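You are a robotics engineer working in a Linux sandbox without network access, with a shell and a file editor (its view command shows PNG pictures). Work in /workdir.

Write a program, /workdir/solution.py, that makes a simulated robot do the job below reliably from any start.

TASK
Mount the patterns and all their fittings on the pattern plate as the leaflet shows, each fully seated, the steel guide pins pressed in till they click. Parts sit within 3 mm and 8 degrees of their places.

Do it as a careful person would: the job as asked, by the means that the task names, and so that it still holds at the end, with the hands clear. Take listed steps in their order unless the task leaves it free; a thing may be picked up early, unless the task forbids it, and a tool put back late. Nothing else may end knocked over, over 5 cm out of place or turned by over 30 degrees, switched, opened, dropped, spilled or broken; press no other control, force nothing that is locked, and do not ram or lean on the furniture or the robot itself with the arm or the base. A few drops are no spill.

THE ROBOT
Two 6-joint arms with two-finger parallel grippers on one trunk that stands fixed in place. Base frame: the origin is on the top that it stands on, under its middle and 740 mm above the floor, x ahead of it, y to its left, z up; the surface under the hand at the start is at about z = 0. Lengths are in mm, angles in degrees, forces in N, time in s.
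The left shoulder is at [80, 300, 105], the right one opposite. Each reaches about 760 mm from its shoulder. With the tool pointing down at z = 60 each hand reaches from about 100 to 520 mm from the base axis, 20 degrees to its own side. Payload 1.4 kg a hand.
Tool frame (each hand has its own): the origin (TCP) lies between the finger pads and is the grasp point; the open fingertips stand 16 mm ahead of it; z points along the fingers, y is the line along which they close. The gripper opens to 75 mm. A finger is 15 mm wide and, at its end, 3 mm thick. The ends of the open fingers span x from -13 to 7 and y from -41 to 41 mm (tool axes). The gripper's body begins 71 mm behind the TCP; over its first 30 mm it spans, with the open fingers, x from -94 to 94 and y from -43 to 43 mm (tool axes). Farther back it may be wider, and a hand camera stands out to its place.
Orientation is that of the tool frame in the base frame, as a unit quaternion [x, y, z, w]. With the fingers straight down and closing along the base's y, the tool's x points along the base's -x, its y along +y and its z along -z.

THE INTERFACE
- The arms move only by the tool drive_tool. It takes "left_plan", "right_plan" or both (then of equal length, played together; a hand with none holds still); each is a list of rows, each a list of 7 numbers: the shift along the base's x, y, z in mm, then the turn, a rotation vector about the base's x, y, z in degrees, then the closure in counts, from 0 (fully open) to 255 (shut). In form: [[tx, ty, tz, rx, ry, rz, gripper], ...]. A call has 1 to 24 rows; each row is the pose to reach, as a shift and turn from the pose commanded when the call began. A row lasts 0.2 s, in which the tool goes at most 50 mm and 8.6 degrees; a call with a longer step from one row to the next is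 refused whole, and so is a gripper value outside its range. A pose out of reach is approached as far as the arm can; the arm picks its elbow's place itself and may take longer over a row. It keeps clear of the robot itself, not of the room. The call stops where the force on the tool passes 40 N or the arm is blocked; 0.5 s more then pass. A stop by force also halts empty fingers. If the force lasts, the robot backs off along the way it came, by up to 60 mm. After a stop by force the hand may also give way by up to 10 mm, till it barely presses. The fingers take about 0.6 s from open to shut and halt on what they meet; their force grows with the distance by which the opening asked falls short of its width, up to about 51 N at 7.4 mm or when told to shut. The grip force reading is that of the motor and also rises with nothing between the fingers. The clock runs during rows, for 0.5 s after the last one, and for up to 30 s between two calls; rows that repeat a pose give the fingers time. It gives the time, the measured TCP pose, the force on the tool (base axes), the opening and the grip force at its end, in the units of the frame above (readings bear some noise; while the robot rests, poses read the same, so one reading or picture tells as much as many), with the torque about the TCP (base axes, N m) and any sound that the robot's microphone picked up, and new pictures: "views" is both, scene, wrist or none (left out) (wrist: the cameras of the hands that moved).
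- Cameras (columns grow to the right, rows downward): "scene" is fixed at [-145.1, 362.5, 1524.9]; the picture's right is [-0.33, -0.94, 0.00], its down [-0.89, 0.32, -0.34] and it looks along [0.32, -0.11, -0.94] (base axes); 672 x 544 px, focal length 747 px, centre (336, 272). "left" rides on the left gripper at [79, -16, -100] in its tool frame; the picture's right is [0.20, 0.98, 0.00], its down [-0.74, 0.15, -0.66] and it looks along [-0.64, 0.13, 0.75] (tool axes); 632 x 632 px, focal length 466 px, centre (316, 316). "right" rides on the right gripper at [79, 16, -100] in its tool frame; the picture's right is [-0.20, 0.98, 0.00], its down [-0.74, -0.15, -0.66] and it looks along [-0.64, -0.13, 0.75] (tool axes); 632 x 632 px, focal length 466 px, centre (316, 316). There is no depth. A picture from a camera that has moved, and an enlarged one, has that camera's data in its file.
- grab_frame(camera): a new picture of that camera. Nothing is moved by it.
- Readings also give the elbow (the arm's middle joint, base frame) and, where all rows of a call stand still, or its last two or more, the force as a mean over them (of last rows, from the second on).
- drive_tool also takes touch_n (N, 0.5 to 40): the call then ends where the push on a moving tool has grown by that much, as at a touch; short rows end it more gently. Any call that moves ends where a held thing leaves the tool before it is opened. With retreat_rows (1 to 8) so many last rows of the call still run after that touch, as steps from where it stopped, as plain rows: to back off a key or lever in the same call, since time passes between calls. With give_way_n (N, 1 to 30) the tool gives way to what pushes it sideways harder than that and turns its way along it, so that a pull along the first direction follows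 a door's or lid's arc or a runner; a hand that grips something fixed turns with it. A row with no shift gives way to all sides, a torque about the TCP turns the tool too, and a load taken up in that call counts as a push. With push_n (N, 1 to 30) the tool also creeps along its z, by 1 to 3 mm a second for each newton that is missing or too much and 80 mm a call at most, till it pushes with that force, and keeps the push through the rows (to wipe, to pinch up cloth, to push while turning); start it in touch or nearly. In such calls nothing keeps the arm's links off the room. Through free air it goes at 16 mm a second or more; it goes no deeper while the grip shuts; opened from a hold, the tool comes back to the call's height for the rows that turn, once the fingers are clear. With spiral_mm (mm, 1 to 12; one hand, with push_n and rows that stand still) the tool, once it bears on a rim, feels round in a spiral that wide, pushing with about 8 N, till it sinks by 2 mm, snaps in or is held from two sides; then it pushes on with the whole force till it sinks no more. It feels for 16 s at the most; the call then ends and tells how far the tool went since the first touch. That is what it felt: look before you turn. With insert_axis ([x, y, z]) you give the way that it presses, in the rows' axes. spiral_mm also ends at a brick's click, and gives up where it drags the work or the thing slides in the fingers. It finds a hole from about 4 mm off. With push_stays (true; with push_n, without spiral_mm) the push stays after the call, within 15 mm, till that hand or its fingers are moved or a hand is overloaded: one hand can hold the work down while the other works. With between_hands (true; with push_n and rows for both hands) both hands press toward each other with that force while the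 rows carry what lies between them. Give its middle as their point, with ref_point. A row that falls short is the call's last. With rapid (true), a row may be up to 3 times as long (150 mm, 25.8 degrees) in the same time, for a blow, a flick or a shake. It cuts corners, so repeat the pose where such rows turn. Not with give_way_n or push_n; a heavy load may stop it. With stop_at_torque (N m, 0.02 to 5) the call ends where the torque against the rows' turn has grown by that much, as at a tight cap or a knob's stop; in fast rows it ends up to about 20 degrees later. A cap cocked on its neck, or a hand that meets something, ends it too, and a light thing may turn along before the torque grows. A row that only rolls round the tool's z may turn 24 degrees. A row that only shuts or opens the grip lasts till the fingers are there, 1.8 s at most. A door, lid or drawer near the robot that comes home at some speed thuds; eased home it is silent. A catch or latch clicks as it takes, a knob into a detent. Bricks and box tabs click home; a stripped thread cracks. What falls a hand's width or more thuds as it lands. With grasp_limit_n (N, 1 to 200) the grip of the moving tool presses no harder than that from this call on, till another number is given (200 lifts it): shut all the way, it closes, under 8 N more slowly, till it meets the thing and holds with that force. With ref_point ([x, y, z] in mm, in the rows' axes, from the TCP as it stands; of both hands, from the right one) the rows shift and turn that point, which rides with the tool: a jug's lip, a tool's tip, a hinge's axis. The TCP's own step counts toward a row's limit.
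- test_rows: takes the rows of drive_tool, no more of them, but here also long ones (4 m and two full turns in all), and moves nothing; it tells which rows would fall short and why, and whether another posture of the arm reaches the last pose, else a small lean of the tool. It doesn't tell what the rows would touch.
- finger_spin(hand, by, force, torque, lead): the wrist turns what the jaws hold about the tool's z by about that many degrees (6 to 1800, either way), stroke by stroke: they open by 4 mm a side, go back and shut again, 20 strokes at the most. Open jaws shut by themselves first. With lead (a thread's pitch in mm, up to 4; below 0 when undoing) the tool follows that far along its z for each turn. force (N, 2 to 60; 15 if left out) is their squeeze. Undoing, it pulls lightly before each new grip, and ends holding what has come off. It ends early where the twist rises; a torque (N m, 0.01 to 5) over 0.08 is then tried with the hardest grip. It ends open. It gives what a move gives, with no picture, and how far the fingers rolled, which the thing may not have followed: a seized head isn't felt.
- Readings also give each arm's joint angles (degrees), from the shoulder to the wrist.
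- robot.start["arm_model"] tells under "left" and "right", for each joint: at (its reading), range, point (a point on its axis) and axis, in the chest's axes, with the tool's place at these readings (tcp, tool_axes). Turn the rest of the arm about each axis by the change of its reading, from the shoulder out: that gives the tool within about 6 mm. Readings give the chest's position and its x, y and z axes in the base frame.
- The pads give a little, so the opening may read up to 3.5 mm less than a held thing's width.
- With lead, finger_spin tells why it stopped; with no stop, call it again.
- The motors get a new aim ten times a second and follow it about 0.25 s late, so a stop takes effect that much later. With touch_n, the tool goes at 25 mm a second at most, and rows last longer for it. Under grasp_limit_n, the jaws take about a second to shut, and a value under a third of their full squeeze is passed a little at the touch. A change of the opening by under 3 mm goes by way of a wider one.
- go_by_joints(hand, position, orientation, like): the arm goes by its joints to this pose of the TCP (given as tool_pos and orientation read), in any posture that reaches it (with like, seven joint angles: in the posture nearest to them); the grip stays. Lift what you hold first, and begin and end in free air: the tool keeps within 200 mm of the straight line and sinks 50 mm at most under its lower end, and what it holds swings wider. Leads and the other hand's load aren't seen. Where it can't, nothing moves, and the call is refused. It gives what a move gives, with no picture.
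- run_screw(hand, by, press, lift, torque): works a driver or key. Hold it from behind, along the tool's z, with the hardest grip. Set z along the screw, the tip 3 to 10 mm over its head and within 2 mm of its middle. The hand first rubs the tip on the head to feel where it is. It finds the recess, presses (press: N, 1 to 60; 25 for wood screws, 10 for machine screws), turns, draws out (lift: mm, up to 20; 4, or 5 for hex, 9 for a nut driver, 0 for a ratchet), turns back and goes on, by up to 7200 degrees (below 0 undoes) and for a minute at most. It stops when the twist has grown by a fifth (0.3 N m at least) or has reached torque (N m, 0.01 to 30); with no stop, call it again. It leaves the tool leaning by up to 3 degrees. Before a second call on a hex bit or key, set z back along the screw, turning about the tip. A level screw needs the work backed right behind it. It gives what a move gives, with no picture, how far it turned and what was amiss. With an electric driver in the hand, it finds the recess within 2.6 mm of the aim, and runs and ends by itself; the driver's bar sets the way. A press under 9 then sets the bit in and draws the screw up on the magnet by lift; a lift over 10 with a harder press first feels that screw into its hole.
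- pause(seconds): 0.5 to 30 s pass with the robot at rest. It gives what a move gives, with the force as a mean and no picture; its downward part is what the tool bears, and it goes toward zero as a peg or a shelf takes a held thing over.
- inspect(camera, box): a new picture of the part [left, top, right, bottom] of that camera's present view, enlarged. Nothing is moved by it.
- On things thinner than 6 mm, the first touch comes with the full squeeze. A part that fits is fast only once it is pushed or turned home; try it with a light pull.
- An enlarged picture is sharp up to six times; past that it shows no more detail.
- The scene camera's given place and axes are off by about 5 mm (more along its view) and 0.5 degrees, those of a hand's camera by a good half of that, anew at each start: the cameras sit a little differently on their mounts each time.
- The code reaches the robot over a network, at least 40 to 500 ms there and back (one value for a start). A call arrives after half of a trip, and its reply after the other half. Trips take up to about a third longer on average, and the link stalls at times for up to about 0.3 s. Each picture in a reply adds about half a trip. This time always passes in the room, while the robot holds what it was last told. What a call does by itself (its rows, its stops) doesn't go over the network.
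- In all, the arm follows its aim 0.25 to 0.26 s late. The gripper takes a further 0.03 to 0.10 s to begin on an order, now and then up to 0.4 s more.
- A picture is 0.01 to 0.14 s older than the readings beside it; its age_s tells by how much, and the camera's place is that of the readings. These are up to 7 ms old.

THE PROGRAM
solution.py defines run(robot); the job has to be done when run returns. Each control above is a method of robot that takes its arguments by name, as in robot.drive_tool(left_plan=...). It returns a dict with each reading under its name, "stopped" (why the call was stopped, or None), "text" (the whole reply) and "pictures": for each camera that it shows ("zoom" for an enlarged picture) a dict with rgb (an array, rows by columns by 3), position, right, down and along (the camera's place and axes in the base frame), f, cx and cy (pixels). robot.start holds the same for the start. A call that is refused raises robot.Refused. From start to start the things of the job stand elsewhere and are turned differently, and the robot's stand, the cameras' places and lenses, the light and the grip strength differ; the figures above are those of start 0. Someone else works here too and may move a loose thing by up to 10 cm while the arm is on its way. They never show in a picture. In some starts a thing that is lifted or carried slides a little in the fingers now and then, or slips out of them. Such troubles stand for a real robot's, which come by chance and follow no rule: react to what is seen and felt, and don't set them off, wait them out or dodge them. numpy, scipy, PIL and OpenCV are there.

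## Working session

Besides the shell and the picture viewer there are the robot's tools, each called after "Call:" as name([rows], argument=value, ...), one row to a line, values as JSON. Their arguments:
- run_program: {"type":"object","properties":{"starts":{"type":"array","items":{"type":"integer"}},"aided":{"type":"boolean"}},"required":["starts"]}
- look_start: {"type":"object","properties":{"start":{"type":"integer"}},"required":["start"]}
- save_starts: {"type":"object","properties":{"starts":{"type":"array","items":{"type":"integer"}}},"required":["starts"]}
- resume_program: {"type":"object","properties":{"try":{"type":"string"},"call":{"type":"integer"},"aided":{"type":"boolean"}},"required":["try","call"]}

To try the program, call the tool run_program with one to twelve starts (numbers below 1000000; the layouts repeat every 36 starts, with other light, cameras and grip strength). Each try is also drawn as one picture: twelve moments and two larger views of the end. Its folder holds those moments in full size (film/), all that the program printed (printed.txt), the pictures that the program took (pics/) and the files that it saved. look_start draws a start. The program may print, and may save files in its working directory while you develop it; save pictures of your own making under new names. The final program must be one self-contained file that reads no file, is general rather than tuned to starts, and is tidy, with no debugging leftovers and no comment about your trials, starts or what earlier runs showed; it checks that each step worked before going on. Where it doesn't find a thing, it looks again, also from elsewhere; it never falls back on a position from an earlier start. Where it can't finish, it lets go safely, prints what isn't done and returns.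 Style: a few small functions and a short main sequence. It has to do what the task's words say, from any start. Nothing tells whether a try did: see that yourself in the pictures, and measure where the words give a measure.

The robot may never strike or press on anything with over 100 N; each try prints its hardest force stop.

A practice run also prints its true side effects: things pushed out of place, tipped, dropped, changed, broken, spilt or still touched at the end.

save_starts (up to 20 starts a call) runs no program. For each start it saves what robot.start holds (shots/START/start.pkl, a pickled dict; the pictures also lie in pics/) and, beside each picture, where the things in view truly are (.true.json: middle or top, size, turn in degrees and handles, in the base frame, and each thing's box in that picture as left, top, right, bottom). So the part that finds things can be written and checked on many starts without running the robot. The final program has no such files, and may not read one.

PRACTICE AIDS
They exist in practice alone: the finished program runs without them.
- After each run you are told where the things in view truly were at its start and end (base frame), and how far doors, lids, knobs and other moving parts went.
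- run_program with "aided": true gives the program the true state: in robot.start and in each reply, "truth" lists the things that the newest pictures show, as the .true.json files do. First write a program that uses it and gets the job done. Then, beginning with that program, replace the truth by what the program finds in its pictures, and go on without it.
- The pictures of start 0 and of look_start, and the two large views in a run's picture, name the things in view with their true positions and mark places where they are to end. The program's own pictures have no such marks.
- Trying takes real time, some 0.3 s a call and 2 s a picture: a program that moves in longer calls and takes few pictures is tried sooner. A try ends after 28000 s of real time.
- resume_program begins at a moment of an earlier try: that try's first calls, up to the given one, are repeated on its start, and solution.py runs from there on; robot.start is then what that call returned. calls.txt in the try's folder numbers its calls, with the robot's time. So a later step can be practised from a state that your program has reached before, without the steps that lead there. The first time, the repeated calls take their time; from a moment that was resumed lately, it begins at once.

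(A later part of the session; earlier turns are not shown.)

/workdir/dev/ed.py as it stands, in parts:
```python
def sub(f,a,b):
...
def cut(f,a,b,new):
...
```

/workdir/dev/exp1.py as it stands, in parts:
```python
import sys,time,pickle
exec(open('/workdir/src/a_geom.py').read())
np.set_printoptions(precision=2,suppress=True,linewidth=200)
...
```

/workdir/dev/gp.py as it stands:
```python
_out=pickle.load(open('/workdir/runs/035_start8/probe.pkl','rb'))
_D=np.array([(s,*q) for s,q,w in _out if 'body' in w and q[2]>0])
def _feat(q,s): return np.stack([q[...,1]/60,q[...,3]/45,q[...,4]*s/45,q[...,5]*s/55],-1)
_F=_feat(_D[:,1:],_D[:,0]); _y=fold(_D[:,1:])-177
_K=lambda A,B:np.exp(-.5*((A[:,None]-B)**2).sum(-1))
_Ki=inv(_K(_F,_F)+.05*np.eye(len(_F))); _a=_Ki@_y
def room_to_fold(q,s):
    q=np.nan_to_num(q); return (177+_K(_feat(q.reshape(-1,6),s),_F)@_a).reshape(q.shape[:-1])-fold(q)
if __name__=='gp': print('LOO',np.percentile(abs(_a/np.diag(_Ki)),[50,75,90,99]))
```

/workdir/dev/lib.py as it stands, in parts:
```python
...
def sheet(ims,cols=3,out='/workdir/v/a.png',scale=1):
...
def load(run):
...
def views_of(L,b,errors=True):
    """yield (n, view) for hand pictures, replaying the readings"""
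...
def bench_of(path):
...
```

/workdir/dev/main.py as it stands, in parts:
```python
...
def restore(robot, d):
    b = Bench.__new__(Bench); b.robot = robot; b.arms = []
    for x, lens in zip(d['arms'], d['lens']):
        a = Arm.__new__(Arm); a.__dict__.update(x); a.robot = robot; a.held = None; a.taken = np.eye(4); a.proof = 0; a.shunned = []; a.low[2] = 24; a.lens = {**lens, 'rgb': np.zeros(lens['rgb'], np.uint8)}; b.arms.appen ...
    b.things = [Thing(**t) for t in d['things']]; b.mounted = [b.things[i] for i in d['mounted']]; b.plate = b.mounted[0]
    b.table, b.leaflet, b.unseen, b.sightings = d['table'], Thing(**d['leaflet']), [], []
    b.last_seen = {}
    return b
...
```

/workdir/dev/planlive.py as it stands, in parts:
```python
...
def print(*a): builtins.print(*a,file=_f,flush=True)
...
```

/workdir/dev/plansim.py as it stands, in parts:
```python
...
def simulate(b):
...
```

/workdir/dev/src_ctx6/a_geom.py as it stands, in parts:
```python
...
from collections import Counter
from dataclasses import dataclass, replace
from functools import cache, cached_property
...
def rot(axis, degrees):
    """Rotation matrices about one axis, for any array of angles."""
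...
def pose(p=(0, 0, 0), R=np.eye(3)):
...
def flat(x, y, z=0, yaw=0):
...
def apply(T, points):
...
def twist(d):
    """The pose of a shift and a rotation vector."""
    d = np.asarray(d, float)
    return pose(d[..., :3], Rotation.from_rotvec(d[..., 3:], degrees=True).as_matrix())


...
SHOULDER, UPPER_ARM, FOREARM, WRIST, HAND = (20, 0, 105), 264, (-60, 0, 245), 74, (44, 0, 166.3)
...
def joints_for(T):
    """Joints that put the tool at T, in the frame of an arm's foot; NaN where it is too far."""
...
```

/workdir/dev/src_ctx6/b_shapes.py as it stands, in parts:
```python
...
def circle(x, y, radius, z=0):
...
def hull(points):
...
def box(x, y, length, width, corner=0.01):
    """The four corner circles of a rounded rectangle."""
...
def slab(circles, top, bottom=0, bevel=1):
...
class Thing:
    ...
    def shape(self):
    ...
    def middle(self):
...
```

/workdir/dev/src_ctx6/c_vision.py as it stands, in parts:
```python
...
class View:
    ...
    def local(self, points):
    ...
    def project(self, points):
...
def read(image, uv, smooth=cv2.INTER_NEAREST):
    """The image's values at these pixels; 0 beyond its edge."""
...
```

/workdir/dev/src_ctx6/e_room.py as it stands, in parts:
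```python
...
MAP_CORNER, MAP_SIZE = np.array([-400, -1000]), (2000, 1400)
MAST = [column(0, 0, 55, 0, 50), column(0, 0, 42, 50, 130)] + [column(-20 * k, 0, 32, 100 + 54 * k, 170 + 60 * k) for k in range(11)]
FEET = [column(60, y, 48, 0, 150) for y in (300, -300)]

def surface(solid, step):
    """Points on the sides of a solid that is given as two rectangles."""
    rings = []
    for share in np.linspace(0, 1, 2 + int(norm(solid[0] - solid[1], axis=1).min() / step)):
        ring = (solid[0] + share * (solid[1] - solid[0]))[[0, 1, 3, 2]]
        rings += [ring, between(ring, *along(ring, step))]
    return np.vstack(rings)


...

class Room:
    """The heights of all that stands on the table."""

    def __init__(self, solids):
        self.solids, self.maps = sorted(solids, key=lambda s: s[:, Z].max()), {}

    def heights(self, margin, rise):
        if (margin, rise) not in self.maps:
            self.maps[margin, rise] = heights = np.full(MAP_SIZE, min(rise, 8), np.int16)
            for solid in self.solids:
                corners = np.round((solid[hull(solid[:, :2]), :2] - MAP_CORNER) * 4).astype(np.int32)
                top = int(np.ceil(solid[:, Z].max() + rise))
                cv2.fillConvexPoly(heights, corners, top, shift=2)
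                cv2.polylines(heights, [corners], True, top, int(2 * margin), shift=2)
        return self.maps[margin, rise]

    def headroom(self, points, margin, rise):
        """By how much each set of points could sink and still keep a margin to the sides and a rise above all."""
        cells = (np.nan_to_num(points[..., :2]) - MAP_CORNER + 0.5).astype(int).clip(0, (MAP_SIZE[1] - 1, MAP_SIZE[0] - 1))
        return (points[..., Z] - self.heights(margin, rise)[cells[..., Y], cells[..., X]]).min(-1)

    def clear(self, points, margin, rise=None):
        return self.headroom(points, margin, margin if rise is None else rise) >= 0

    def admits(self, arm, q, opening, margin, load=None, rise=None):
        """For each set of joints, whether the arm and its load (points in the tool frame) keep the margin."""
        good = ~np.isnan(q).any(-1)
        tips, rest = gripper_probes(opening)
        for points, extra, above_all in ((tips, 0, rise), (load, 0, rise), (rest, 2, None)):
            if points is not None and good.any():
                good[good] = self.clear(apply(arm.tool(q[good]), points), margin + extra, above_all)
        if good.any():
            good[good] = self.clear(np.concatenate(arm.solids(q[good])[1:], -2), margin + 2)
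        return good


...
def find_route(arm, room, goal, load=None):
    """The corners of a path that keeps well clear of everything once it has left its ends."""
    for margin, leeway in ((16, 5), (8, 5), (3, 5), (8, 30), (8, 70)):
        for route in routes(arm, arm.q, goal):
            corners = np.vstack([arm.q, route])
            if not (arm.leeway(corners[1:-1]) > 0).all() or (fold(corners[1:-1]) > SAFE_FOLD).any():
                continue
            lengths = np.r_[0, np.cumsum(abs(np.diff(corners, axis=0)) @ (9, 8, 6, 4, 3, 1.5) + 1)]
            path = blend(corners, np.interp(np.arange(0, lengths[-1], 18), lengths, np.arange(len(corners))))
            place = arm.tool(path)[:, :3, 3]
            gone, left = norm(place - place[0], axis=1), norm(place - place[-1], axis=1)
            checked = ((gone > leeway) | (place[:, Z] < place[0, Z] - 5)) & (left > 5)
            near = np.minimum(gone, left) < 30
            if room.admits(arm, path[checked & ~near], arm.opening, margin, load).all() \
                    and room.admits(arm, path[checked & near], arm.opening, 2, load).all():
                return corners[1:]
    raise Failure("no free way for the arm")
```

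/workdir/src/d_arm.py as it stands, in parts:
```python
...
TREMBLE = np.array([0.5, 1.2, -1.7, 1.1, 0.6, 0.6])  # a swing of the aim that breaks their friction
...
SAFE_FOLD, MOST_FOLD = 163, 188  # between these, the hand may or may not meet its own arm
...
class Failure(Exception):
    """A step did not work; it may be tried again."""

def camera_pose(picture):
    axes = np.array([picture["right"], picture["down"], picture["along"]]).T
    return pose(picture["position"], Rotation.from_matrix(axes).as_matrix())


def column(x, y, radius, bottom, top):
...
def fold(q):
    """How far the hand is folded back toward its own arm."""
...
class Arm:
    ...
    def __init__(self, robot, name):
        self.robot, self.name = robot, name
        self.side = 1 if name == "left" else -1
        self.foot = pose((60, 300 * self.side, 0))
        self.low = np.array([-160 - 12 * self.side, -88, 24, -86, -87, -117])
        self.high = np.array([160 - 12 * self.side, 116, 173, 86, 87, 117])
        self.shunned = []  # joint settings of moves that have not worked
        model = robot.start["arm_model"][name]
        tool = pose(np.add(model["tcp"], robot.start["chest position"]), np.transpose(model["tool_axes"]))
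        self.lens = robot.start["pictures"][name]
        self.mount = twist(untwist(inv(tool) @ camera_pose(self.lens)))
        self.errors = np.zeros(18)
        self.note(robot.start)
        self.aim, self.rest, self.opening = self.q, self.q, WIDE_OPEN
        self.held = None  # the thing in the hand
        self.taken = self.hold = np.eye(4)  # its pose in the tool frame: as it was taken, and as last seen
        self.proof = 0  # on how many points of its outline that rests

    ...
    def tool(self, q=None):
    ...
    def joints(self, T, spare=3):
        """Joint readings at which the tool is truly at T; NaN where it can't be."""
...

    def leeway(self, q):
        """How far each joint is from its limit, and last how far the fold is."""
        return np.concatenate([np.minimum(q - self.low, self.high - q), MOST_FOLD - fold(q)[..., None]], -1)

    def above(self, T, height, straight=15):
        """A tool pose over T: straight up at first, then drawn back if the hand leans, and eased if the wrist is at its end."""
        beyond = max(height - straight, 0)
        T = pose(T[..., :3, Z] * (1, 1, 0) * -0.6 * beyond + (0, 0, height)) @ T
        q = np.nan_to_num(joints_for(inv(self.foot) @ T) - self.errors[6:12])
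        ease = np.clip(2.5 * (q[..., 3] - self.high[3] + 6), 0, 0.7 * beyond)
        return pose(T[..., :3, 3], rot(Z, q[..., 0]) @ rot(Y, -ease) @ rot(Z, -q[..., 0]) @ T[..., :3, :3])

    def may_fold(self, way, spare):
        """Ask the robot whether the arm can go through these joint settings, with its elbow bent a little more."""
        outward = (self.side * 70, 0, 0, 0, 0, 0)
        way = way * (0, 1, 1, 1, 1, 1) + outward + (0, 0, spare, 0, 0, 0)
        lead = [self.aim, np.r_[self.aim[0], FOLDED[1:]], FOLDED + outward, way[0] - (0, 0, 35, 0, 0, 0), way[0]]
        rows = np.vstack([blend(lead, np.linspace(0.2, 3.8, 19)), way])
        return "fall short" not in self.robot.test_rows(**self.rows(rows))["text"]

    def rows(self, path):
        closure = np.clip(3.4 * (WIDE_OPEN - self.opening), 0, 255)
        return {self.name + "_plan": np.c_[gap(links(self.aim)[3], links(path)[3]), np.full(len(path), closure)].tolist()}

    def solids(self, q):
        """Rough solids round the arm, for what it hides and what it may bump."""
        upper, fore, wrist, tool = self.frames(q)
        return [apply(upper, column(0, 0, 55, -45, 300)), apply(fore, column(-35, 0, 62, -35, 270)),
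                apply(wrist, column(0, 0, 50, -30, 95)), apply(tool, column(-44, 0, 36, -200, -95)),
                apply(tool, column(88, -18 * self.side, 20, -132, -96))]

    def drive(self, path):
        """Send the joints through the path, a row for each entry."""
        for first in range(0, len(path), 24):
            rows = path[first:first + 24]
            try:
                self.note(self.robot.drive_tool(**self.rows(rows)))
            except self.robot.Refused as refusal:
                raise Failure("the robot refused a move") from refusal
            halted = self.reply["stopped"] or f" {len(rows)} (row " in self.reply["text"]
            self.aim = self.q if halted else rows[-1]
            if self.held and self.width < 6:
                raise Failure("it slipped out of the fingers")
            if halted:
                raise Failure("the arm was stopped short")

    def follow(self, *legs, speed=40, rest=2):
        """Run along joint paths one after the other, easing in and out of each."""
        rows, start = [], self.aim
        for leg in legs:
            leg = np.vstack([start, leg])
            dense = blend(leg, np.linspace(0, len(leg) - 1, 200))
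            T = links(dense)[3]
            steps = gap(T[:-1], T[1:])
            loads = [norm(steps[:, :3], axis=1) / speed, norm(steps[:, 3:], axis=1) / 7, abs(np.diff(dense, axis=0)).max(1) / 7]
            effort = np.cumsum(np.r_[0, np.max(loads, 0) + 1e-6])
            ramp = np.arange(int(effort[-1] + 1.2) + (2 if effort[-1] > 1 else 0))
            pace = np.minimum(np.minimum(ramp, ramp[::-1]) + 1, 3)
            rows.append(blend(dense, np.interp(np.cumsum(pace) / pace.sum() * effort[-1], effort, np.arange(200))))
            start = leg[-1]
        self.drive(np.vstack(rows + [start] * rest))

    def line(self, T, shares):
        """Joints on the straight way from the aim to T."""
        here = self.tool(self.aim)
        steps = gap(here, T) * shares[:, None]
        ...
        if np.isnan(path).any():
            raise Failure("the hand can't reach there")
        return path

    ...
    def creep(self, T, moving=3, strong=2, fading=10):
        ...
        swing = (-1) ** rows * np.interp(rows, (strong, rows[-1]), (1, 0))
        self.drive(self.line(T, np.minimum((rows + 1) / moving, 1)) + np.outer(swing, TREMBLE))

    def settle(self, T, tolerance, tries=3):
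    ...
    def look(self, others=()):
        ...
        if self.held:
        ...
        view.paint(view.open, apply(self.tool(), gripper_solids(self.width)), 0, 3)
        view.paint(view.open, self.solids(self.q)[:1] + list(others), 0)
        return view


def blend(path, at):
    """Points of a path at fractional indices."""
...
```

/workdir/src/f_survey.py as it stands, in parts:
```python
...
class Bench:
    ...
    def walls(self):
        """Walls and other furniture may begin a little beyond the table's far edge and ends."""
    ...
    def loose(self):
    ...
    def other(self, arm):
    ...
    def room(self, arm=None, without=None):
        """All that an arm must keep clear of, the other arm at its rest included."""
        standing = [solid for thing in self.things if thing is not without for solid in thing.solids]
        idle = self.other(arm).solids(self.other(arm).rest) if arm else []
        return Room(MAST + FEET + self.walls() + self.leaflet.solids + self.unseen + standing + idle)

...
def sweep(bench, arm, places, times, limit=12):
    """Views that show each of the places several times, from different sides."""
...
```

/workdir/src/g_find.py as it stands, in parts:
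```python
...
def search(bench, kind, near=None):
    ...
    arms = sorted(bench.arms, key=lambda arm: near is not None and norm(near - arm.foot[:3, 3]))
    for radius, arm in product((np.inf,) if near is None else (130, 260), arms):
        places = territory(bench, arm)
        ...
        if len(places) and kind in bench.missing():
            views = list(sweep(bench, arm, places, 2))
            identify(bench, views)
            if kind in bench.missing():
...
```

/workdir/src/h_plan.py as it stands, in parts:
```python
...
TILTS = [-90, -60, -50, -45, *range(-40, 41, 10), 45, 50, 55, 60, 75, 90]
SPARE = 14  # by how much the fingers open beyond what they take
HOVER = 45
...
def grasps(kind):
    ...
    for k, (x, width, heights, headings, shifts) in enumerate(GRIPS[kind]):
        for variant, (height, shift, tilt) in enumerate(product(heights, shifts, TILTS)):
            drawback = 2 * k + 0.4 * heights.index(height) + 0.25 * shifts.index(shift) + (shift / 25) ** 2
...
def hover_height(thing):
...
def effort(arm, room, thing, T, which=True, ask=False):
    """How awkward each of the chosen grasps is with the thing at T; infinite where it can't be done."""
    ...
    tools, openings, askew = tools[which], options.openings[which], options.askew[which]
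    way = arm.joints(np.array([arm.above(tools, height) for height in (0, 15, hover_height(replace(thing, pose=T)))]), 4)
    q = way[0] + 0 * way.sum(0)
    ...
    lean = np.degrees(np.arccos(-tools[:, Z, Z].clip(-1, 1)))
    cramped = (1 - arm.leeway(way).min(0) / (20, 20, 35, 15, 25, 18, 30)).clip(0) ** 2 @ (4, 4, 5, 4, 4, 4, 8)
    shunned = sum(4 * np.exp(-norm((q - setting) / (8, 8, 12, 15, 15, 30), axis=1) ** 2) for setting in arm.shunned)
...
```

```bash
cd /workdir; cat > dev/near3.py <<'EOF'
exec(open('/workdir/dev/near.py').read())
np.set_printoptions(precision=1)
for snap in sys.argv[1:]:
    b=bench_of(snap)
    for t in b.loose():
        for arm in b.arms:
            r=norm(t.middle[:2]-arm.foot[:2,3])
            if r>130: continue
            if t.pose[2,2]<.5: t.pose=flat(*t.middle[:2])
            print('==',snap,t.kind,t.middle,round(r),arm.name,'errors',arm.errors[:12])
            for a in (arm,b.other(arm)):
              G=grasps(t.kind); tools=t.pose@G.tools; room=b.room(a,t)
              q=a.joints(tools,-90)
              lim=(a.leeway(q)[:,:6]>1).all(1); fr=room_to_fold(q,a.side)
              ok=lim&(fr>-3)
              adm=ok.copy()
              for o in set(G.openings): m=ok&(G.openings==o); adm[m]=room.admits(a,q[m],o,2,rise=1)
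              print('  ',a.name,len(q),'limits',lim.sum(),'fold',ok.sum(),'room',adm.sum())
              sc=np.minimum(fr,a.leeway(q)[:,:6].min(1))
              for k in np.flatnonzero(adm)[np.argsort(-sc[adm])][:4]:
                T=tools[k]; qs=a.joints(np.array([a.above(T,h) for h in (15,45)]),-90)
                print('      q',q[k],'spare %.1f'%fr[k],'lean %.0f'%np.degrees(np.arccos(-T[2,2])),'tcp z %.0f'%T[2,3],'above: spare',room_to_fold(qs,a.side),'lim',a.leeway(qs)[:,:6].min(1))
EOF
python3 dev/near3.py 037_start13/snap_99.pkl 037_start20/snap_314.pkl 037_start10/snap_143.pkl
```

```text
LOO [1.66 2.95 4.75 8.51]
== 037_start13/snap_99.pkl gate block [ 137.7 -254.2    9. ] 90 right errors [ 0.6  0.2 -1.8 -0.2 -0.9 -0.2 -0.   0.6 -0.4 -0.8  0.5  0. ]
   right 2448 limits 1349 fold 457 room 101
      q [-13.   11.5 138.6  68.7 -16.   19.2] spare 0.6 lean 40 tcp z 24 above: spare [0.2 1.9] lim [13.3  5.4]
      q [-13.   11.1 138.5  69.2 -16.   19.2] spare 0.5 lean 40 tcp z 26 above: spare [0.2 1.8] lim [12.7  5.3]
      q [-13.   10.7 138.3  69.8 -16.   19.2] spare 0.5 lean 40 tcp z 28 above: spare [0.2 1.8] lim [12.2  5.1]
      q [-12.7  11.1 139.1  68.5 -16.2  19.4] spare 0.3 lean 40 tcp z 24 above: spare [-0.   1.6] lim [13.4  5.4]
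   left 2448 limits 552 fold 552 room 0
== 037_start20/snap_314.pkl riser pin [ -12.8 -259.    31. ] 84 right errors [-2.2 -1.9  0.7 -0.  -0.9  1.1  0.   0.4  0.1 -3.1  1.7  3.3]
   right 4104 limits 1606 fold 286 room 132
      q [139.8  22.2 126.6  83.2  -4.8  -1.4] spare 3.0 lean 50 tcp z 45 above: spare [3.1 4.4] lim [-0.6 -1.3]
      q [159.9  22.3 126.1  83.2   3.   -7.6] spare 3.5 lean 50 tcp z 45 above: spare [3.7 4.9] lim [-0.6 -1.2]
      q [149.8  22.2 126.4  83.3  -0.9  -4.5] spare 3.1 lean 50 tcp z 45 above: spare [3.3 4.5] lim [-0.7 -1.4]
      q [149.7  17.8 127.2  81.8  -0.9  -4.6] spare 2.6 lean 45 tcp z 46 above: spare [3.1 4. ] lim [0.7 0.3]
   left 4104 limits 670 fold 670 room 0
== 037_start20/snap_314.pkl bearing pattern [-29.1 212.3  25. ] 125 left errors [ 2.2  1.9 -3.   0.3 -1.3  0.3  0.   0.8 -0.7 -0.4  0.2  0.6]
   left 400 limits 193 fold 109 room 48
      q [-133.6    8.5  123.5   77.2    1.    -1.4] spare 8.0 lean 30 tcp z 51 above: spare [9.  9.2] lim [5.2 6.6]
      q [-133.7    9.3  124.3   75.6    1.    -1.4] spare 7.6 lean 30 tcp z 44 above: spare [8.5 9.4] lim [6.9 6.4]
      q [-140.6    8.2  123.8   77.1   -2.6    4.6] spare 7.5 lean 30 tcp z 51 above: spare [8.6 8.8] lim [5.4 6.6]
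      q [-160.6   13.3  124.9   78.7  -13.9   16.4] spare 7.4 lean 40 tcp z 51 above: spare [8.3 8.5] lim [3.8 5.5]
   right 400 limits 90 fold 90 room 0
== 037_start10/snap_143.pkl core print [148.  275.2  15.5] 91 left errors [-0.9 -0.1  0.6  0.  -0.6 -0.3 -0.   0.2  0.3 -1.1 -1.1  0.6]
   left 4104 limits 2098 fold 627 room 174
      q [  2.6   5.7 133.3  71.7   7.4 -11.6] spare 1.9 lean 30 tcp z 37 above: spare [2.3 4.2] lim [10.4  5.8]
      q [  2.6   6.1 133.6  70.9   7.4 -11.6] spare 1.8 lean 30 tcp z 34 above: spare [2.2 4.3] lim [11.2  5.9]
      q [ -6.1   7.  131.9  72.3   4.4  -6. ] spare 1.8 lean 30 tcp z 37 above: spare [2.4 4.3] lim [9.9 5.9]
      q [  2.6   6.6 134.   70.1   7.4 -11.6] spare 1.8 lean 30 tcp z 31 above: spare [2.1 4.4] lim [12.  6.]
   right 4104 limits 604 fold 604 room 0
```

```bash
cd /workdir; cat > /tmp/p.py <<'EOF'
exec(open('/workdir/dev/lib.py').read())
ims=[]
for run,snap in (('037_start20','snap_129'),('037_start13','snap_99'),('037_start10','snap_101')):
    L=load(run); b=bench_of(f'{run}/{snap}.pkl')
    for v in views_of(L,b):
        for y in (300,-300):
            uv=v.project(np.array([(60,y,0),(60,y,100.)]))
            if v.local(np.array((60,y,40.)))[2]>100 and (abs(uv-316)<250).all() and read(v.open*0+1,uv).all() and uv[0,1]<380:
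                im=(255*(v.rgb/255).clip(0,1)**.55).astype(np.uint8)
                for z in (0,75,150):
                    cv2.polylines(im,[v.project(circle(60,y,48,z)).astype(np.int32)],True,(0,255,255),1)
                cv2.polylines(im,[v.project(np.array([(24,y-100,0),(96,y-100,0),(96,y+100,0),(24,y+100,0.)])).astype(np.int32)],True,(255,0,255),1)
                ims.append((norm(v.local(np.array((60,y,40.)))),im))
print(len(ims)); sheet([i for _,i in sorted(ims,key=lambda e:e[0])[:6]],3,scale=.8)
EOF
python3 /tmp/p.py
```

```text
6
```

View /workdir/v/a.png

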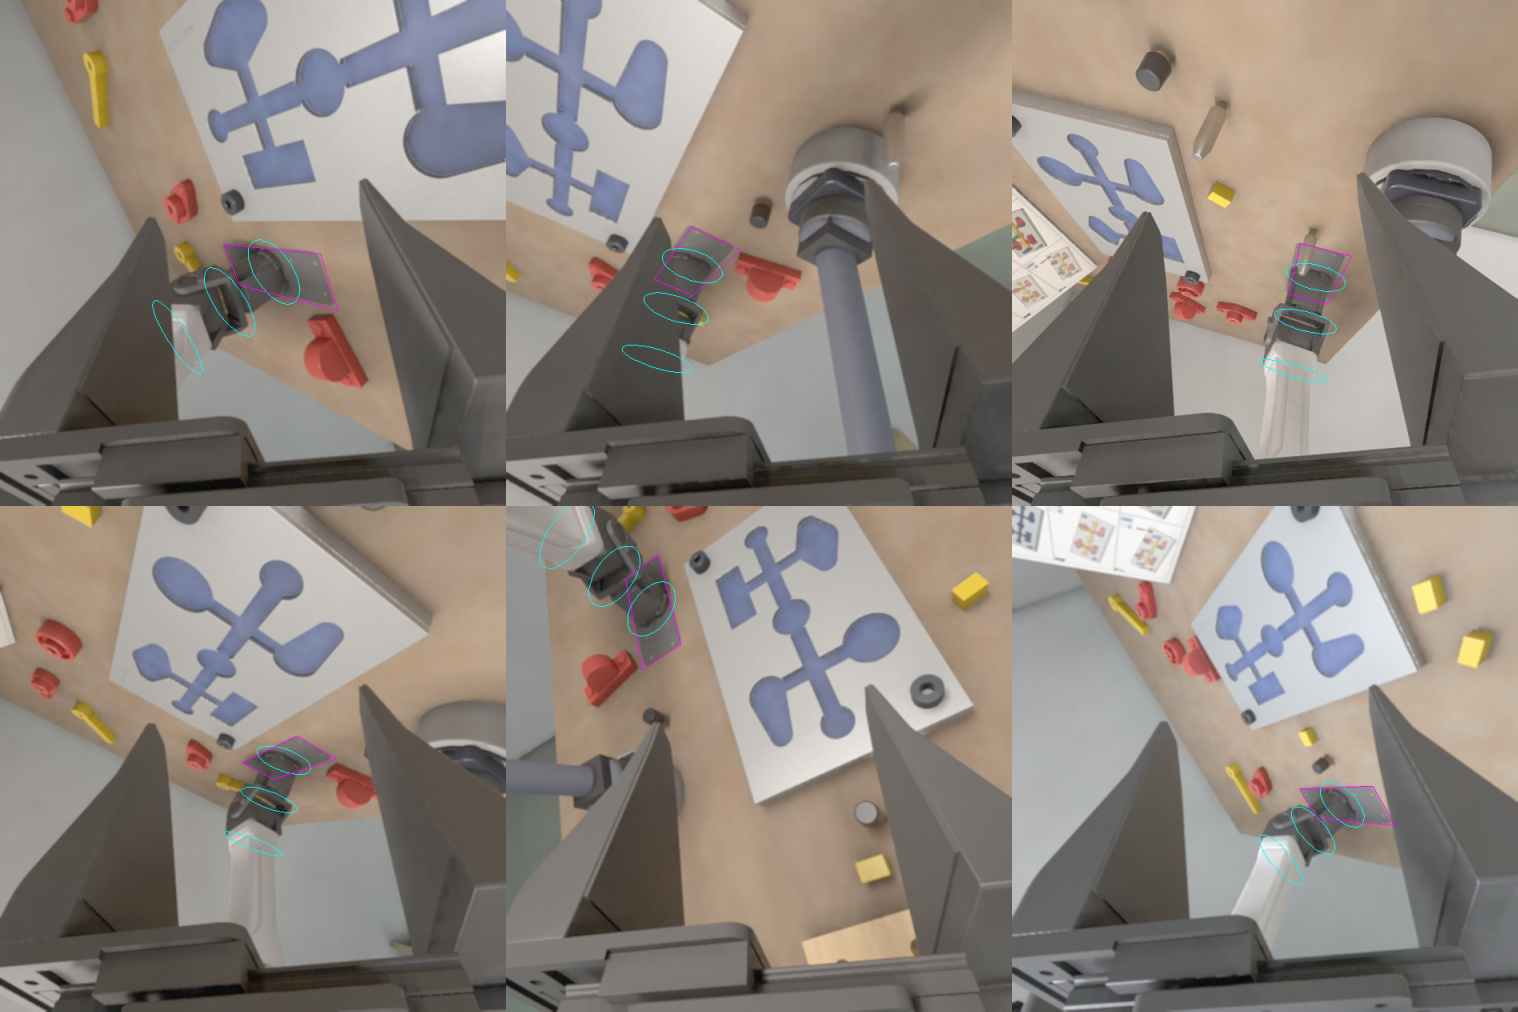

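```bash
cd /workdir; cat > /tmp/e.py <<'EOF'
exec(open('/workdir/dev/ed.py').read())
sub('a_geom.py','''    return pose(d[..., :3], Rotation.from_rotvec(d[..., 3:], degrees=True).as_matrix())''','''    turns = Rotation.from_rotvec(d[..., 3:].reshape(-1, 3), degrees=True).as_matrix()
    return pose(d[..., :3], turns.reshape(d.shape[:-1] + (3, 3)))''')
cut('e_room.py','FEET = ','\n\ndef surface','''FEET = [column(60, y, *size) for y in (300, -300) for size in ((38, 0, 60), (48, 60, 150))]
SOLES = [slab(box(60, y, 72, 200), 2) for y in (300, -300)]
''')
cut('e_room.py','class Room','    def admits','''class Room:
    """The heights of all that stands on the table, and of the underside of what hangs over it."""

    def __init__(self, solids, hanging=()):
        self.solids = sorted(solids, key=lambda s: s[:, Z].max())
        self.hanging, self.maps = sorted(hanging, key=lambda s: -s[:, Z].min()), {}

    def levels(self, margin, rise):
        if (margin, rise) not in self.maps:
            floor, ceiling = self.maps[margin, rise] = [np.full(MAP_SIZE, z, np.int16) for z in (min(rise, 8), 5000)]
            marks = [(floor, s, s[:, Z].max() + rise + 0.99) for s in self.solids] + [(ceiling, s, s[:, Z].min() - margin) for s in self.hanging]
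            for levels, solid, z in marks:
                corners = np.round((solid[hull(solid[:, :2]), :2] - MAP_CORNER) * 4).astype(np.int32)
                cv2.fillConvexPoly(levels, corners, int(z), shift=2)
                cv2.polylines(levels, [corners], True, int(z), int(2 * margin), shift=2)
        return self.maps[margin, rise]

    def headroom(self, points, margin, rise):
        """How far each set of points is from coming too near: by a margin to the sides, or by a rise above anything."""
        cells = (np.nan_to_num(points[..., :2]) - MAP_CORNER + 0.5).astype(int).clip(0, (MAP_SIZE[1] - 1, MAP_SIZE[0] - 1))
        floor, ceiling = (levels[cells[..., Y], cells[..., X]] for levels in self.levels(margin, rise))
        return np.minimum(points[..., Z] - floor, ceiling - points[..., Z]).min(-1)

    def clear(self, points, margin, rise=None):
        return self.headroom(points, margin, margin if rise is None else rise) >= 0

''')
sub('f_survey.py','''        idle = self.other(arm).solids(self.other(arm).rest) if arm else []
        return Room(MAST + FEET + self.walls() + self.leaflet.solids + self.unseen + standing + idle)''','''        idle = self.other(arm).solids(self.other(arm).rest) if arm else []
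        return Room(MAST + FEET + SOLES + self.walls() + self.leaflet.solids + self.unseen + standing, idle)''')
cut('d_arm.py','        return [apply(upper, column','                apply(wrist','''        return [*(apply(upper, column(0, 0, 46, z, z + 58)) for z in range(-45, 300, 58)), apply(fore, column(-35, 0, 62, -35, 270)),
''')
sub('d_arm.py','''"""Rough solids round the arm, for what it hides and what it may bump."""''','''"""Rough solids round the arm, for what it hides and what it may bump; all but the last four are its upper arm."""''')
sub('d_arm.py','self.solids(self.q)[:1] + list(others)','self.solids(self.q)[:-4] + list(others)')
sub('e_room.py','arm.solids(q[good])[1:]','arm.solids(q[good])[-4:]')
EOF
python3 /tmp/e.py; python3 dev/near3.py 037_start13/snap_99.pkl 037_start20/snap_314.pkl 037_start10/snap_143.pkl
cat > /tmp/p.py <<'EOF'
exec(open('/workdir/dev/near.py').read())
b=bench_of('037_start6/snap_130.pkl')
t=[t for t in b.loose() if t.kind=='sprue pin'][0]; arm=b.arms[1]
print(t.middle,t.pose[:3,2],b.table,b.leaflet.pose[:2,3])
for o in b.things:
    if o is not t and norm(o.middle-t.middle)<200:
        b.things.remove(o); c=effort(arm,b.room(arm,t),t,t.pose); b.things.append(o)
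        print(o.kind,o.middle,o.pose[:3,2],np.isfinite(c).sum(),c.min())
c=effort(arm,Room(FEET),t,t.pose); print('free',np.isfinite(c).sum(),c.min())
c=effort(arm,b.room(arm,t),t,t.pose); print('all',np.isfinite(c).sum(),c.min())
EOF
python3 /tmp/p.py
```

```text
LOO [1.66 2.95 4.75 8.51]
== 037_start13/snap_99.pkl gate block [ 137.7 -254.2    9. ] 90 right errors [ 0.6  0.2 -1.8 -0.2 -0.9 -0.2 -0.   0.6 -0.4 -0.8  0.5  0. ]
   right 2448 limits 1349 fold 457 room 101
      q [-13.   11.5 138.6  68.7 -16.   19.2] spare 0.6 lean 40 tcp z 24 above: spare [0.2 1.9] lim [13.3  5.4]
      q [-13.   11.1 138.5  69.2 -16.   19.2] spare 0.5 lean 40 tcp z 26 above: spare [0.2 1.8] lim [12.7  5.3]
      q [-13.   10.7 138.3  69.8 -16.   19.2] spare 0.5 lean 40 tcp z 28 above: spare [0.2 1.8] lim [12.2  5.1]
      q [-12.7  11.1 139.1  68.5 -16.2  19.4] spare 0.3 lean 40 tcp z 24 above: spare [-0.   1.6] lim [13.4  5.4]
   left 2448 limits 552 fold 552 room 6
      q [-74.8  49.6  62.2  43.4  30.6  42.8] spare 83.7 lean 40 tcp z 19 above: spare [84.6 84.6] lim [35.7 33. ]
      q [-74.8  49.5  61.8  44.   30.6  42.8] spare 83.9 lean 40 tcp z 22 above: spare [84.8 84.9] lim [35.2 32.3]
      q [-74.8  49.5  61.4  44.4  30.6  42.8] spare 84.0 lean 40 tcp z 24 above: spare [85.  85.2] lim [34.8 31.8]
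      q [-75.1  50.1  61.4  43.6  30.5  42.5] spare 84.4 lean 40 tcp z 19 above: spare [85.3 85.3] lim [34.8 32.1]
== 037_start20/snap_314.pkl riser pin [ -12.8 -259.    31. ] 84 right errors [-2.2 -1.9  0.7 -0.  -0.9  1.1  0.   0.4  0.1 -3.1  1.7  3.3]
   right 4104 limits 1606 fold 286 room 132
      q [139.8  22.2 126.6  83.2  -4.8  -1.4] spare 3.0 lean 50 tcp z 45 above: spare [3.1 4.4] lim [-0.6 -1.3]
      q [159.9  22.3 126.1  83.2   3.   -7.6] spare 3.5 lean 50 tcp z 45 above: spare [3.7 4.9] lim [-0.6 -1.2]
      q [149.8  22.2 126.4  83.3  -0.9  -4.5] spare 3.1 lean 50 tcp z 45 above: spare [3.3 4.5] lim [-0.7 -1.4]
      q [149.7  17.8 127.2  81.8  -0.9  -4.6] spare 2.6 lean 45 tcp z 46 above: spare [3.1 4. ] lim [0.7 0.3]
   left 4104 limits 670 fold 670 room 3
      q [-113.9   72.2   26.9   75.6  -49.    95.6] spare 113.1 lean 50 tcp z 45 above: spare [120.7 166.3] lim [-6. nan]
      q [-114.3   72.6   26.1   76.5  -49.1   95. ] spare 113.6 lean 50 tcp z 45 above: spare [166.3 166.3] lim [nan nan]
      q [-114.7   73.    25.2   77.5  -49.1   94.3] spare 114.1 lean 50 tcp z 45 above: spare [166.3 166.3] lim [nan nan]
== 037_start20/snap_314.pkl bearing pattern [-29.1 212.3  25. ] 125 left errors [ 2.2  1.9 -3.   0.3 -1.3  0.3  0.   0.8 -0.7 -0.4  0.2  0.6]
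   left 400 limits 193 fold 109 room 48
      q [-133.6    8.5  123.5   77.2    1.    -1.4] spare 8.0 lean 30 tcp z 51 above: spare [9.  9.2] lim [5.2 6.6]
      q [-133.7    9.3  124.3   75.6    1.    -1.4] spare 7.6 lean 30 tcp z 44 above: spare [8.5 9.4] lim [6.9 6.4]
      q [-140.6    8.2  123.8   77.1   -2.6    4.6] spare 7.5 lean 30 tcp z 51 above: spare [8.6 8.8] lim [5.4 6.6]
      q [-160.6   13.3  124.9   78.7  -13.9   16.4] spare 7.4 lean 40 tcp z 51 above: spare [8.3 8.5] lim [3.8 5.5]
   right 400 limits 90 fold 90 room 10
      q [108.7  36.9  80.3  36.1  40.1  47.4] spare 73.1 lean 50 tcp z 47 above: spare [73.6 73.6] lim [46.9 40.1]
      q [108.7  37.4  81.2  34.8  40.1  47.4] spare 72.9 lean 50 tcp z 40 above: spare [73.3 73.1] lim [46.9 41.6]
      q [109.8  47.5  62.1  57.9  45.8  67.2] spare 79.9 lean 50 tcp z 40 above: spare [81.6 85.5] lim [25.  16.6]
      q [109.8  47.3  60.9  59.3  45.8  67.2] spare 80.7 lean 50 tcp z 47 above: spare [82.4 86.9] lim [23.5 14.9]
== 037_start10/snap_143.pkl core print [148.  275.2  15.5] 91 left errors [-0.9 -0.1  0.6  0.  -0.6 -0.3 -0.   0.2  0.3 -1.1 -1.1  0.6]
   left 4104 limits 2098 fold 627 room 174
      q [  2.6   5.7 133.3  71.7   7.4 -11.6] spare 1.9 lean 30 tcp z 37 above: spare [2.3 4.2] lim [10.4  5.8]
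      q [  2.6   6.1 133.6  70.9   7.4 -11.6] spare 1.8 lean 30 tcp z 34 above: spare [2.2 4.3] lim [11.2  5.9]
      q [ -6.1   7.  131.9  72.3   4.4  -6. ] spare 1.8 lean 30 tcp z 37 above: spare [2.4 4.3] lim [9.9 5.9]
      q [  2.6   6.6 134.   70.1   7.4 -11.6] spare 1.8 lean 30 tcp z 31 above: spare [2.1 4.4] lim [12.  6.]
   right 4104 limits 604 fold 604 room 13
      q [ 73.4  45.   73.2  22.8 -33.6 -32.1] spare 83.6 lean 50 tcp z 27 above: spare [83.7 81.7] lim [47.3 46.4]
      q [ 73.4  44.8  72.8  23.3 -33.6 -32.1] spare 83.6 lean 50 tcp z 30 above: spare [83.8 81.8] lim [46.8 45.8]
      q [ 73.4  44.6  72.5  23.9 -33.6 -32.1] spare 83.6 lean 50 tcp z 33 above: spare [83.9 82. ] lim [46.4 45.3]
      q [ 73.7  45.6  72.1  23.1 -33.3 -31.8] spare 84.4 lean 50 tcp z 27 above: spare [84.6 82.6] lim [46.1 45.3]
LOO [1.66 2.95 4.75 8.51]
[ 533.89 -519.04   12.21] [ 1.   -0.02 -0.04] [[ -70 -770]
 [ 820  580]] [594.89 -37.69]
rack [ 356. -472.   10.] [0. 0. 1.] 0 inf
riser pin [ 584.22 -453.81   31.  ] [0. 0. 1.] 0 inf
guide pin [ 515.54 -459.38    8.  ] [0.98 0.21 0.  ] 0 inf
rack [ 356. -472.   10.] [0. 0. 1.] 0 inf
guide pin [ 515.54 -459.38    8.  ] [0.98 0.21 0.  ] 0 inf
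guide pin [ 515.54 -459.38    8.  ] [0.98 0.21 0.  ] 0 inf
free 0 inf
all 0 inf
```

```bash
cd /workdir; cat > /tmp/e.py <<'EOF'
exec(open('/workdir/dev/ed.py').read())
sub('d_arm.py','''def camera_pose(picture):''','''class OutOfReach(Failure):
    """A move ended early, at a joint's limit or close to the robot's own body."""


def camera_pose(picture):''')
sub('d_arm.py','24, -86, -87, -117','24, -87, -87, -117'); sub('d_arm.py','173, 86, 87, 117','173, 87, 87, 117')
cut('d_arm.py','    def leeway','    def rows','''    def leeway(self, q):
        """How far each joint is from its limit, then how far the fold is, and the wrist from the foot's axis."""
        wrist = np.sin(np.radians(np.cumsum(q[..., 1:4], -1) - (0, 13.8, 0))) @ (UPPER_ARM, norm(FOREARM), WRIST)
        return np.concatenate([np.minimum(q - self.low, self.high - q), np.stack([MOST_FOLD - fold(q), (wrist - 15) / 3], -1)], -1)

    def above(self, T, height, straight=15):
        """A tool pose over T: straight up at first, then drawn back if the hand leans, and eased if the wrist is at its end."""
        T = pose(T[..., :3, Z] * (1, 1, 0) * -0.6 * max(height - straight, 0) + (0, 0, height)) @ T
        q = np.nan_to_num(joints_for(inv(self.foot @ twist(self.errors[:6])) @ T) - self.errors[6:12])
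        ease = np.clip(3 * (q[..., 3] - self.high[3] + 4.5), 0, 0.6 * height)
        return pose(T[..., :3, 3], rot(Z, q[..., 0]) @ rot(Y, -ease) @ rot(Z, -q[..., 0]) @ T[..., :3, :3])

    def may_fold(self, way, spare):
        """Ask the robot whether the arm can go through these joint settings, with its elbow bent a little more."""
        way = way * (0, 1, 1, 1, 1, 1) + (self.aim[0], 0, spare, 0, 0, 0)
        corners = np.array([self.aim, way[0]])
        lead = [corners[0], *(corners - (0, 0, 0, 15, 0, 0) - np.outer(corners[:, 2] > 100, (0, 0, 20, 0, 0, 0))), way[0]]
        rows = np.vstack([blend(lead, np.r_[0.5, np.linspace(1, 2, 15), 2.4, 2.8]), way])
        return "fall short" not in self.robot.test_rows(**self.rows(rows))["text"]

''')
cut('d_arm.py','            halted = self.reply','    def follow','''            stopped, short = self.reply["stopped"], "out of reach" in self.reply["text"]
            self.aim = self.q if stopped or short else rows[-1]
            if self.held and (self.width < 6 or "left the tool" in str(stopped)):
                raise Failure("it slipped out of the fingers")
            if short:
                raise OutOfReach("the hand can't reach there")
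            if stopped and "left the tool" not in stopped:
                raise Failure("the arm met something")

''')
sub('d_arm.py','''            raise Failure("the hand can't reach there")
        return path''','''            raise OutOfReach("the hand can't reach there")
        return path''')
sub('d_arm.py','''        self.drive(self.line(T, np.minimum((rows + 1) / moving, 1)) + np.outer(swing, TREMBLE))
''','''        for size in (1, 0.5, 0.2):
            with suppress(OutOfReach):
                return self.drive(self.line(T, np.minimum((rows + 1) / moving, 1)) + np.outer(size * swing, TREMBLE))
        raise OutOfReach("the hand can't reach there")
''')
sub('a_geom.py','from dataclasses','from contextlib import suppress\nfrom dataclasses')
sub('h_plan.py','(20, 20, 35, 15, 25, 18, 30)).clip(0) ** 2 @ (4, 4, 5, 4, 4, 4, 8)','(20, 20, 35, 15, 25, 18, 30, 10)).clip(0) ** 2 @ (4, 4, 5, 4, 4, 4, 8, 4)')
sub('h_plan.py','hover_height(replace(thing, pose=T)))]), 4)','hover_height(replace(thing, pose=T)))]), 3)')
sub('h_plan.py','product(heights, shifts, TILTS)','product(heights, shifts, TILTS + FROM_THE_PEG * (shape.peg > 0))')
sub('h_plan.py','SPARE = 14','FROM_THE_PEG = [-135, -120, -105, 105, 120, 135]  # more tilts, for a pin that lies pointing away\nSPARE = 14')
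sub('e_room.py','''            place = arm.tool(path)''','''            if fold(path).max() > max(SAFE_FOLD, *fold(corners)) + 0.5:
                continue
            place = arm.tool(path)''')
sub('g_find.py','''(130, 260), arms)''','''(50, 140, 260), arms)''')
sub('g_find.py','sweep(bench, arm, places, 2))\n            identify','sweep(bench, arm, places, 2 if radius > 200 else 3))\n            identify')
EOF
python3 /tmp/e.py; sed -i 's/a.low\[2\] = 24;/a.low[2] = 24; a.high[3] = 87;/' dev/main.py; cat > dev/plansnap.py <<'EOF'
exec(open('/workdir/dev/near.py').read())
for snap in sys.argv[1:]:
    b=bench_of(snap); print('==',snap)
    for t in b.loose():
        if t.kind=='core print': t.pose=flat(*t.middle[:2],t.corners[:,2].min())
    b.things=[t for t in b.things if t.kind in ('plate','bush','rack') or t not in b.mounted]; b.mounted=b.mounted[:3]
    simulate(b)
EOF
python3 dev/plansnap.py 037_start13/snap_99.pkl 037_start20/snap_129.pkl 037_start10/snap_101.pkl 037_start6/snap_100.pkl | grep '==\|FAIL\|!!\|LYING'
```

```text
== 037_start13/snap_99.pkl
  runner bar      [632. 680.  11.] | l c13.5 w34 t40/40 fold[ 63. 135.] el[ 37. 109.] !!  0.9s ask 0
  gate block      [ 138. -254.    9.] | l c16.0 w26 t45/45 via [ 165. -109.] fold[ 91. 135.] el[ 69. 124.] !! | l c2.8 w18 t10/10 fold[110. 130.] el[79. 99.]  3.2s ask 35
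  guide pin       [ 84. 158.  32.] | l c2.3 w16 t0/0 fold[172. 152.] el[138. 117.] !!  0.8s ask 18
== 037_start20/snap_129.pkl
  flange pattern  [169. 451.  17.] | l c0.3 w38 t0/0 fold[164. 143.] el[131. 112.] !!  0.3s ask 13
  bearing pattern [-30. 212.  25.] | l c5.3 w30 t-30/-30 fold[166. 159.] el[126. 119.] !!  0.3s ask 16
  riser pin       [ -13. -259.   31.] | r c23.7 w28 t-40/-40 via [414. 104.] fold[172.  90.] el[130.  74.] !! | l c0.4 w28 t10/10 fold[116. 162.] el[ 83. 130.]  4.0s ask 89
== 037_start10/snap_101.pkl
  runner bar      [607. 683.  11.] | l c20.7 w18 t45/45 via [305. 575.] fold[ 58. 124.] el[ 34. 101.] !! | l c0.0 w18 t0/0 fold[122. 140.] el[ 99. 116.]  1.5s ask 0
  gate block      [200. 272.   9.] | l c13.5 w26 t10/10 via [223. 556.] fold[172. 143.] el[147. 116.] !! | l c2.6 w18 t0/0 fold[138. 144.] el[115. 111.]  2.5s ask 8
== 037_start6/snap_100.pkl
  sprue pin       [ 534. -519.   12.] LYING | r c49.4 w24 t28/28 via [ 317. -317.] fold[ 91. 151.] el[ 67. 134.] !! | r c44.8 w24 t-2/-2 via [179. -15.] fold[135. 127.] el[103.  97.] !! | l c7.7 w24 t42/-50 fold[162. 102.] el[152.  78.]  5.5s ask 1
  guide pin       [ 516. -459.    8.] LYING | r c44.2 w16 t15/15 via [145.  26.] fold[ 92. 128.] el[ 61. 103.] !! | l c14.6 w16 t45/-45 fold[159. 149.] el[143. 132.] !!  5.7s ask 0
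```

```bash
cd /workdir && ls && wc -l src/*.py && cat build.sh && ls runs | tail -20
```

```text
build.sh
dev
mont.py
pics
runs
shots
solution.py
src
start0
v
  107 src/a_geom.py
  196 src/b_shapes.py
  264 src/c_vision.py
  220 src/d_arm.py
   99 src/e_room.py
  206 src/f_survey.py
  269 src/g_find.py
  158 src/h_plan.py
  216 src/i_handle.py
  156 src/j_main.py
 1891 total
#!/bin/bash
# build.sh            final;   build.sh dev/run1.py [snapshot file]   dev
cd /workdir
if [ $# = 0 ]; then cat src/*.py | grep -v '#DBG' > solution.py
else cat src/*.py dev/tap.py dev/main.py $1 > solution.py
  if [ -n "$2" ]; then n=$(basename $2 .pkl | sed 's/snap_//'); echo "RESUME = ($n, '$(base64 -w0 $2)')" >> solution.py; fi
fi
python3 -c "import ast;ast.parse(open('solution.py').read())" && wc -l solution.py
030_start0
031_start0
032_start1
032_start10
032_start2
032_start3
032_start4
032_start5
032_start6
032_start7
033_start6
034_start7
035_start8
036_start8
037_start10
037_start13
037_start20
037_start22
037_start6
037_start8
```

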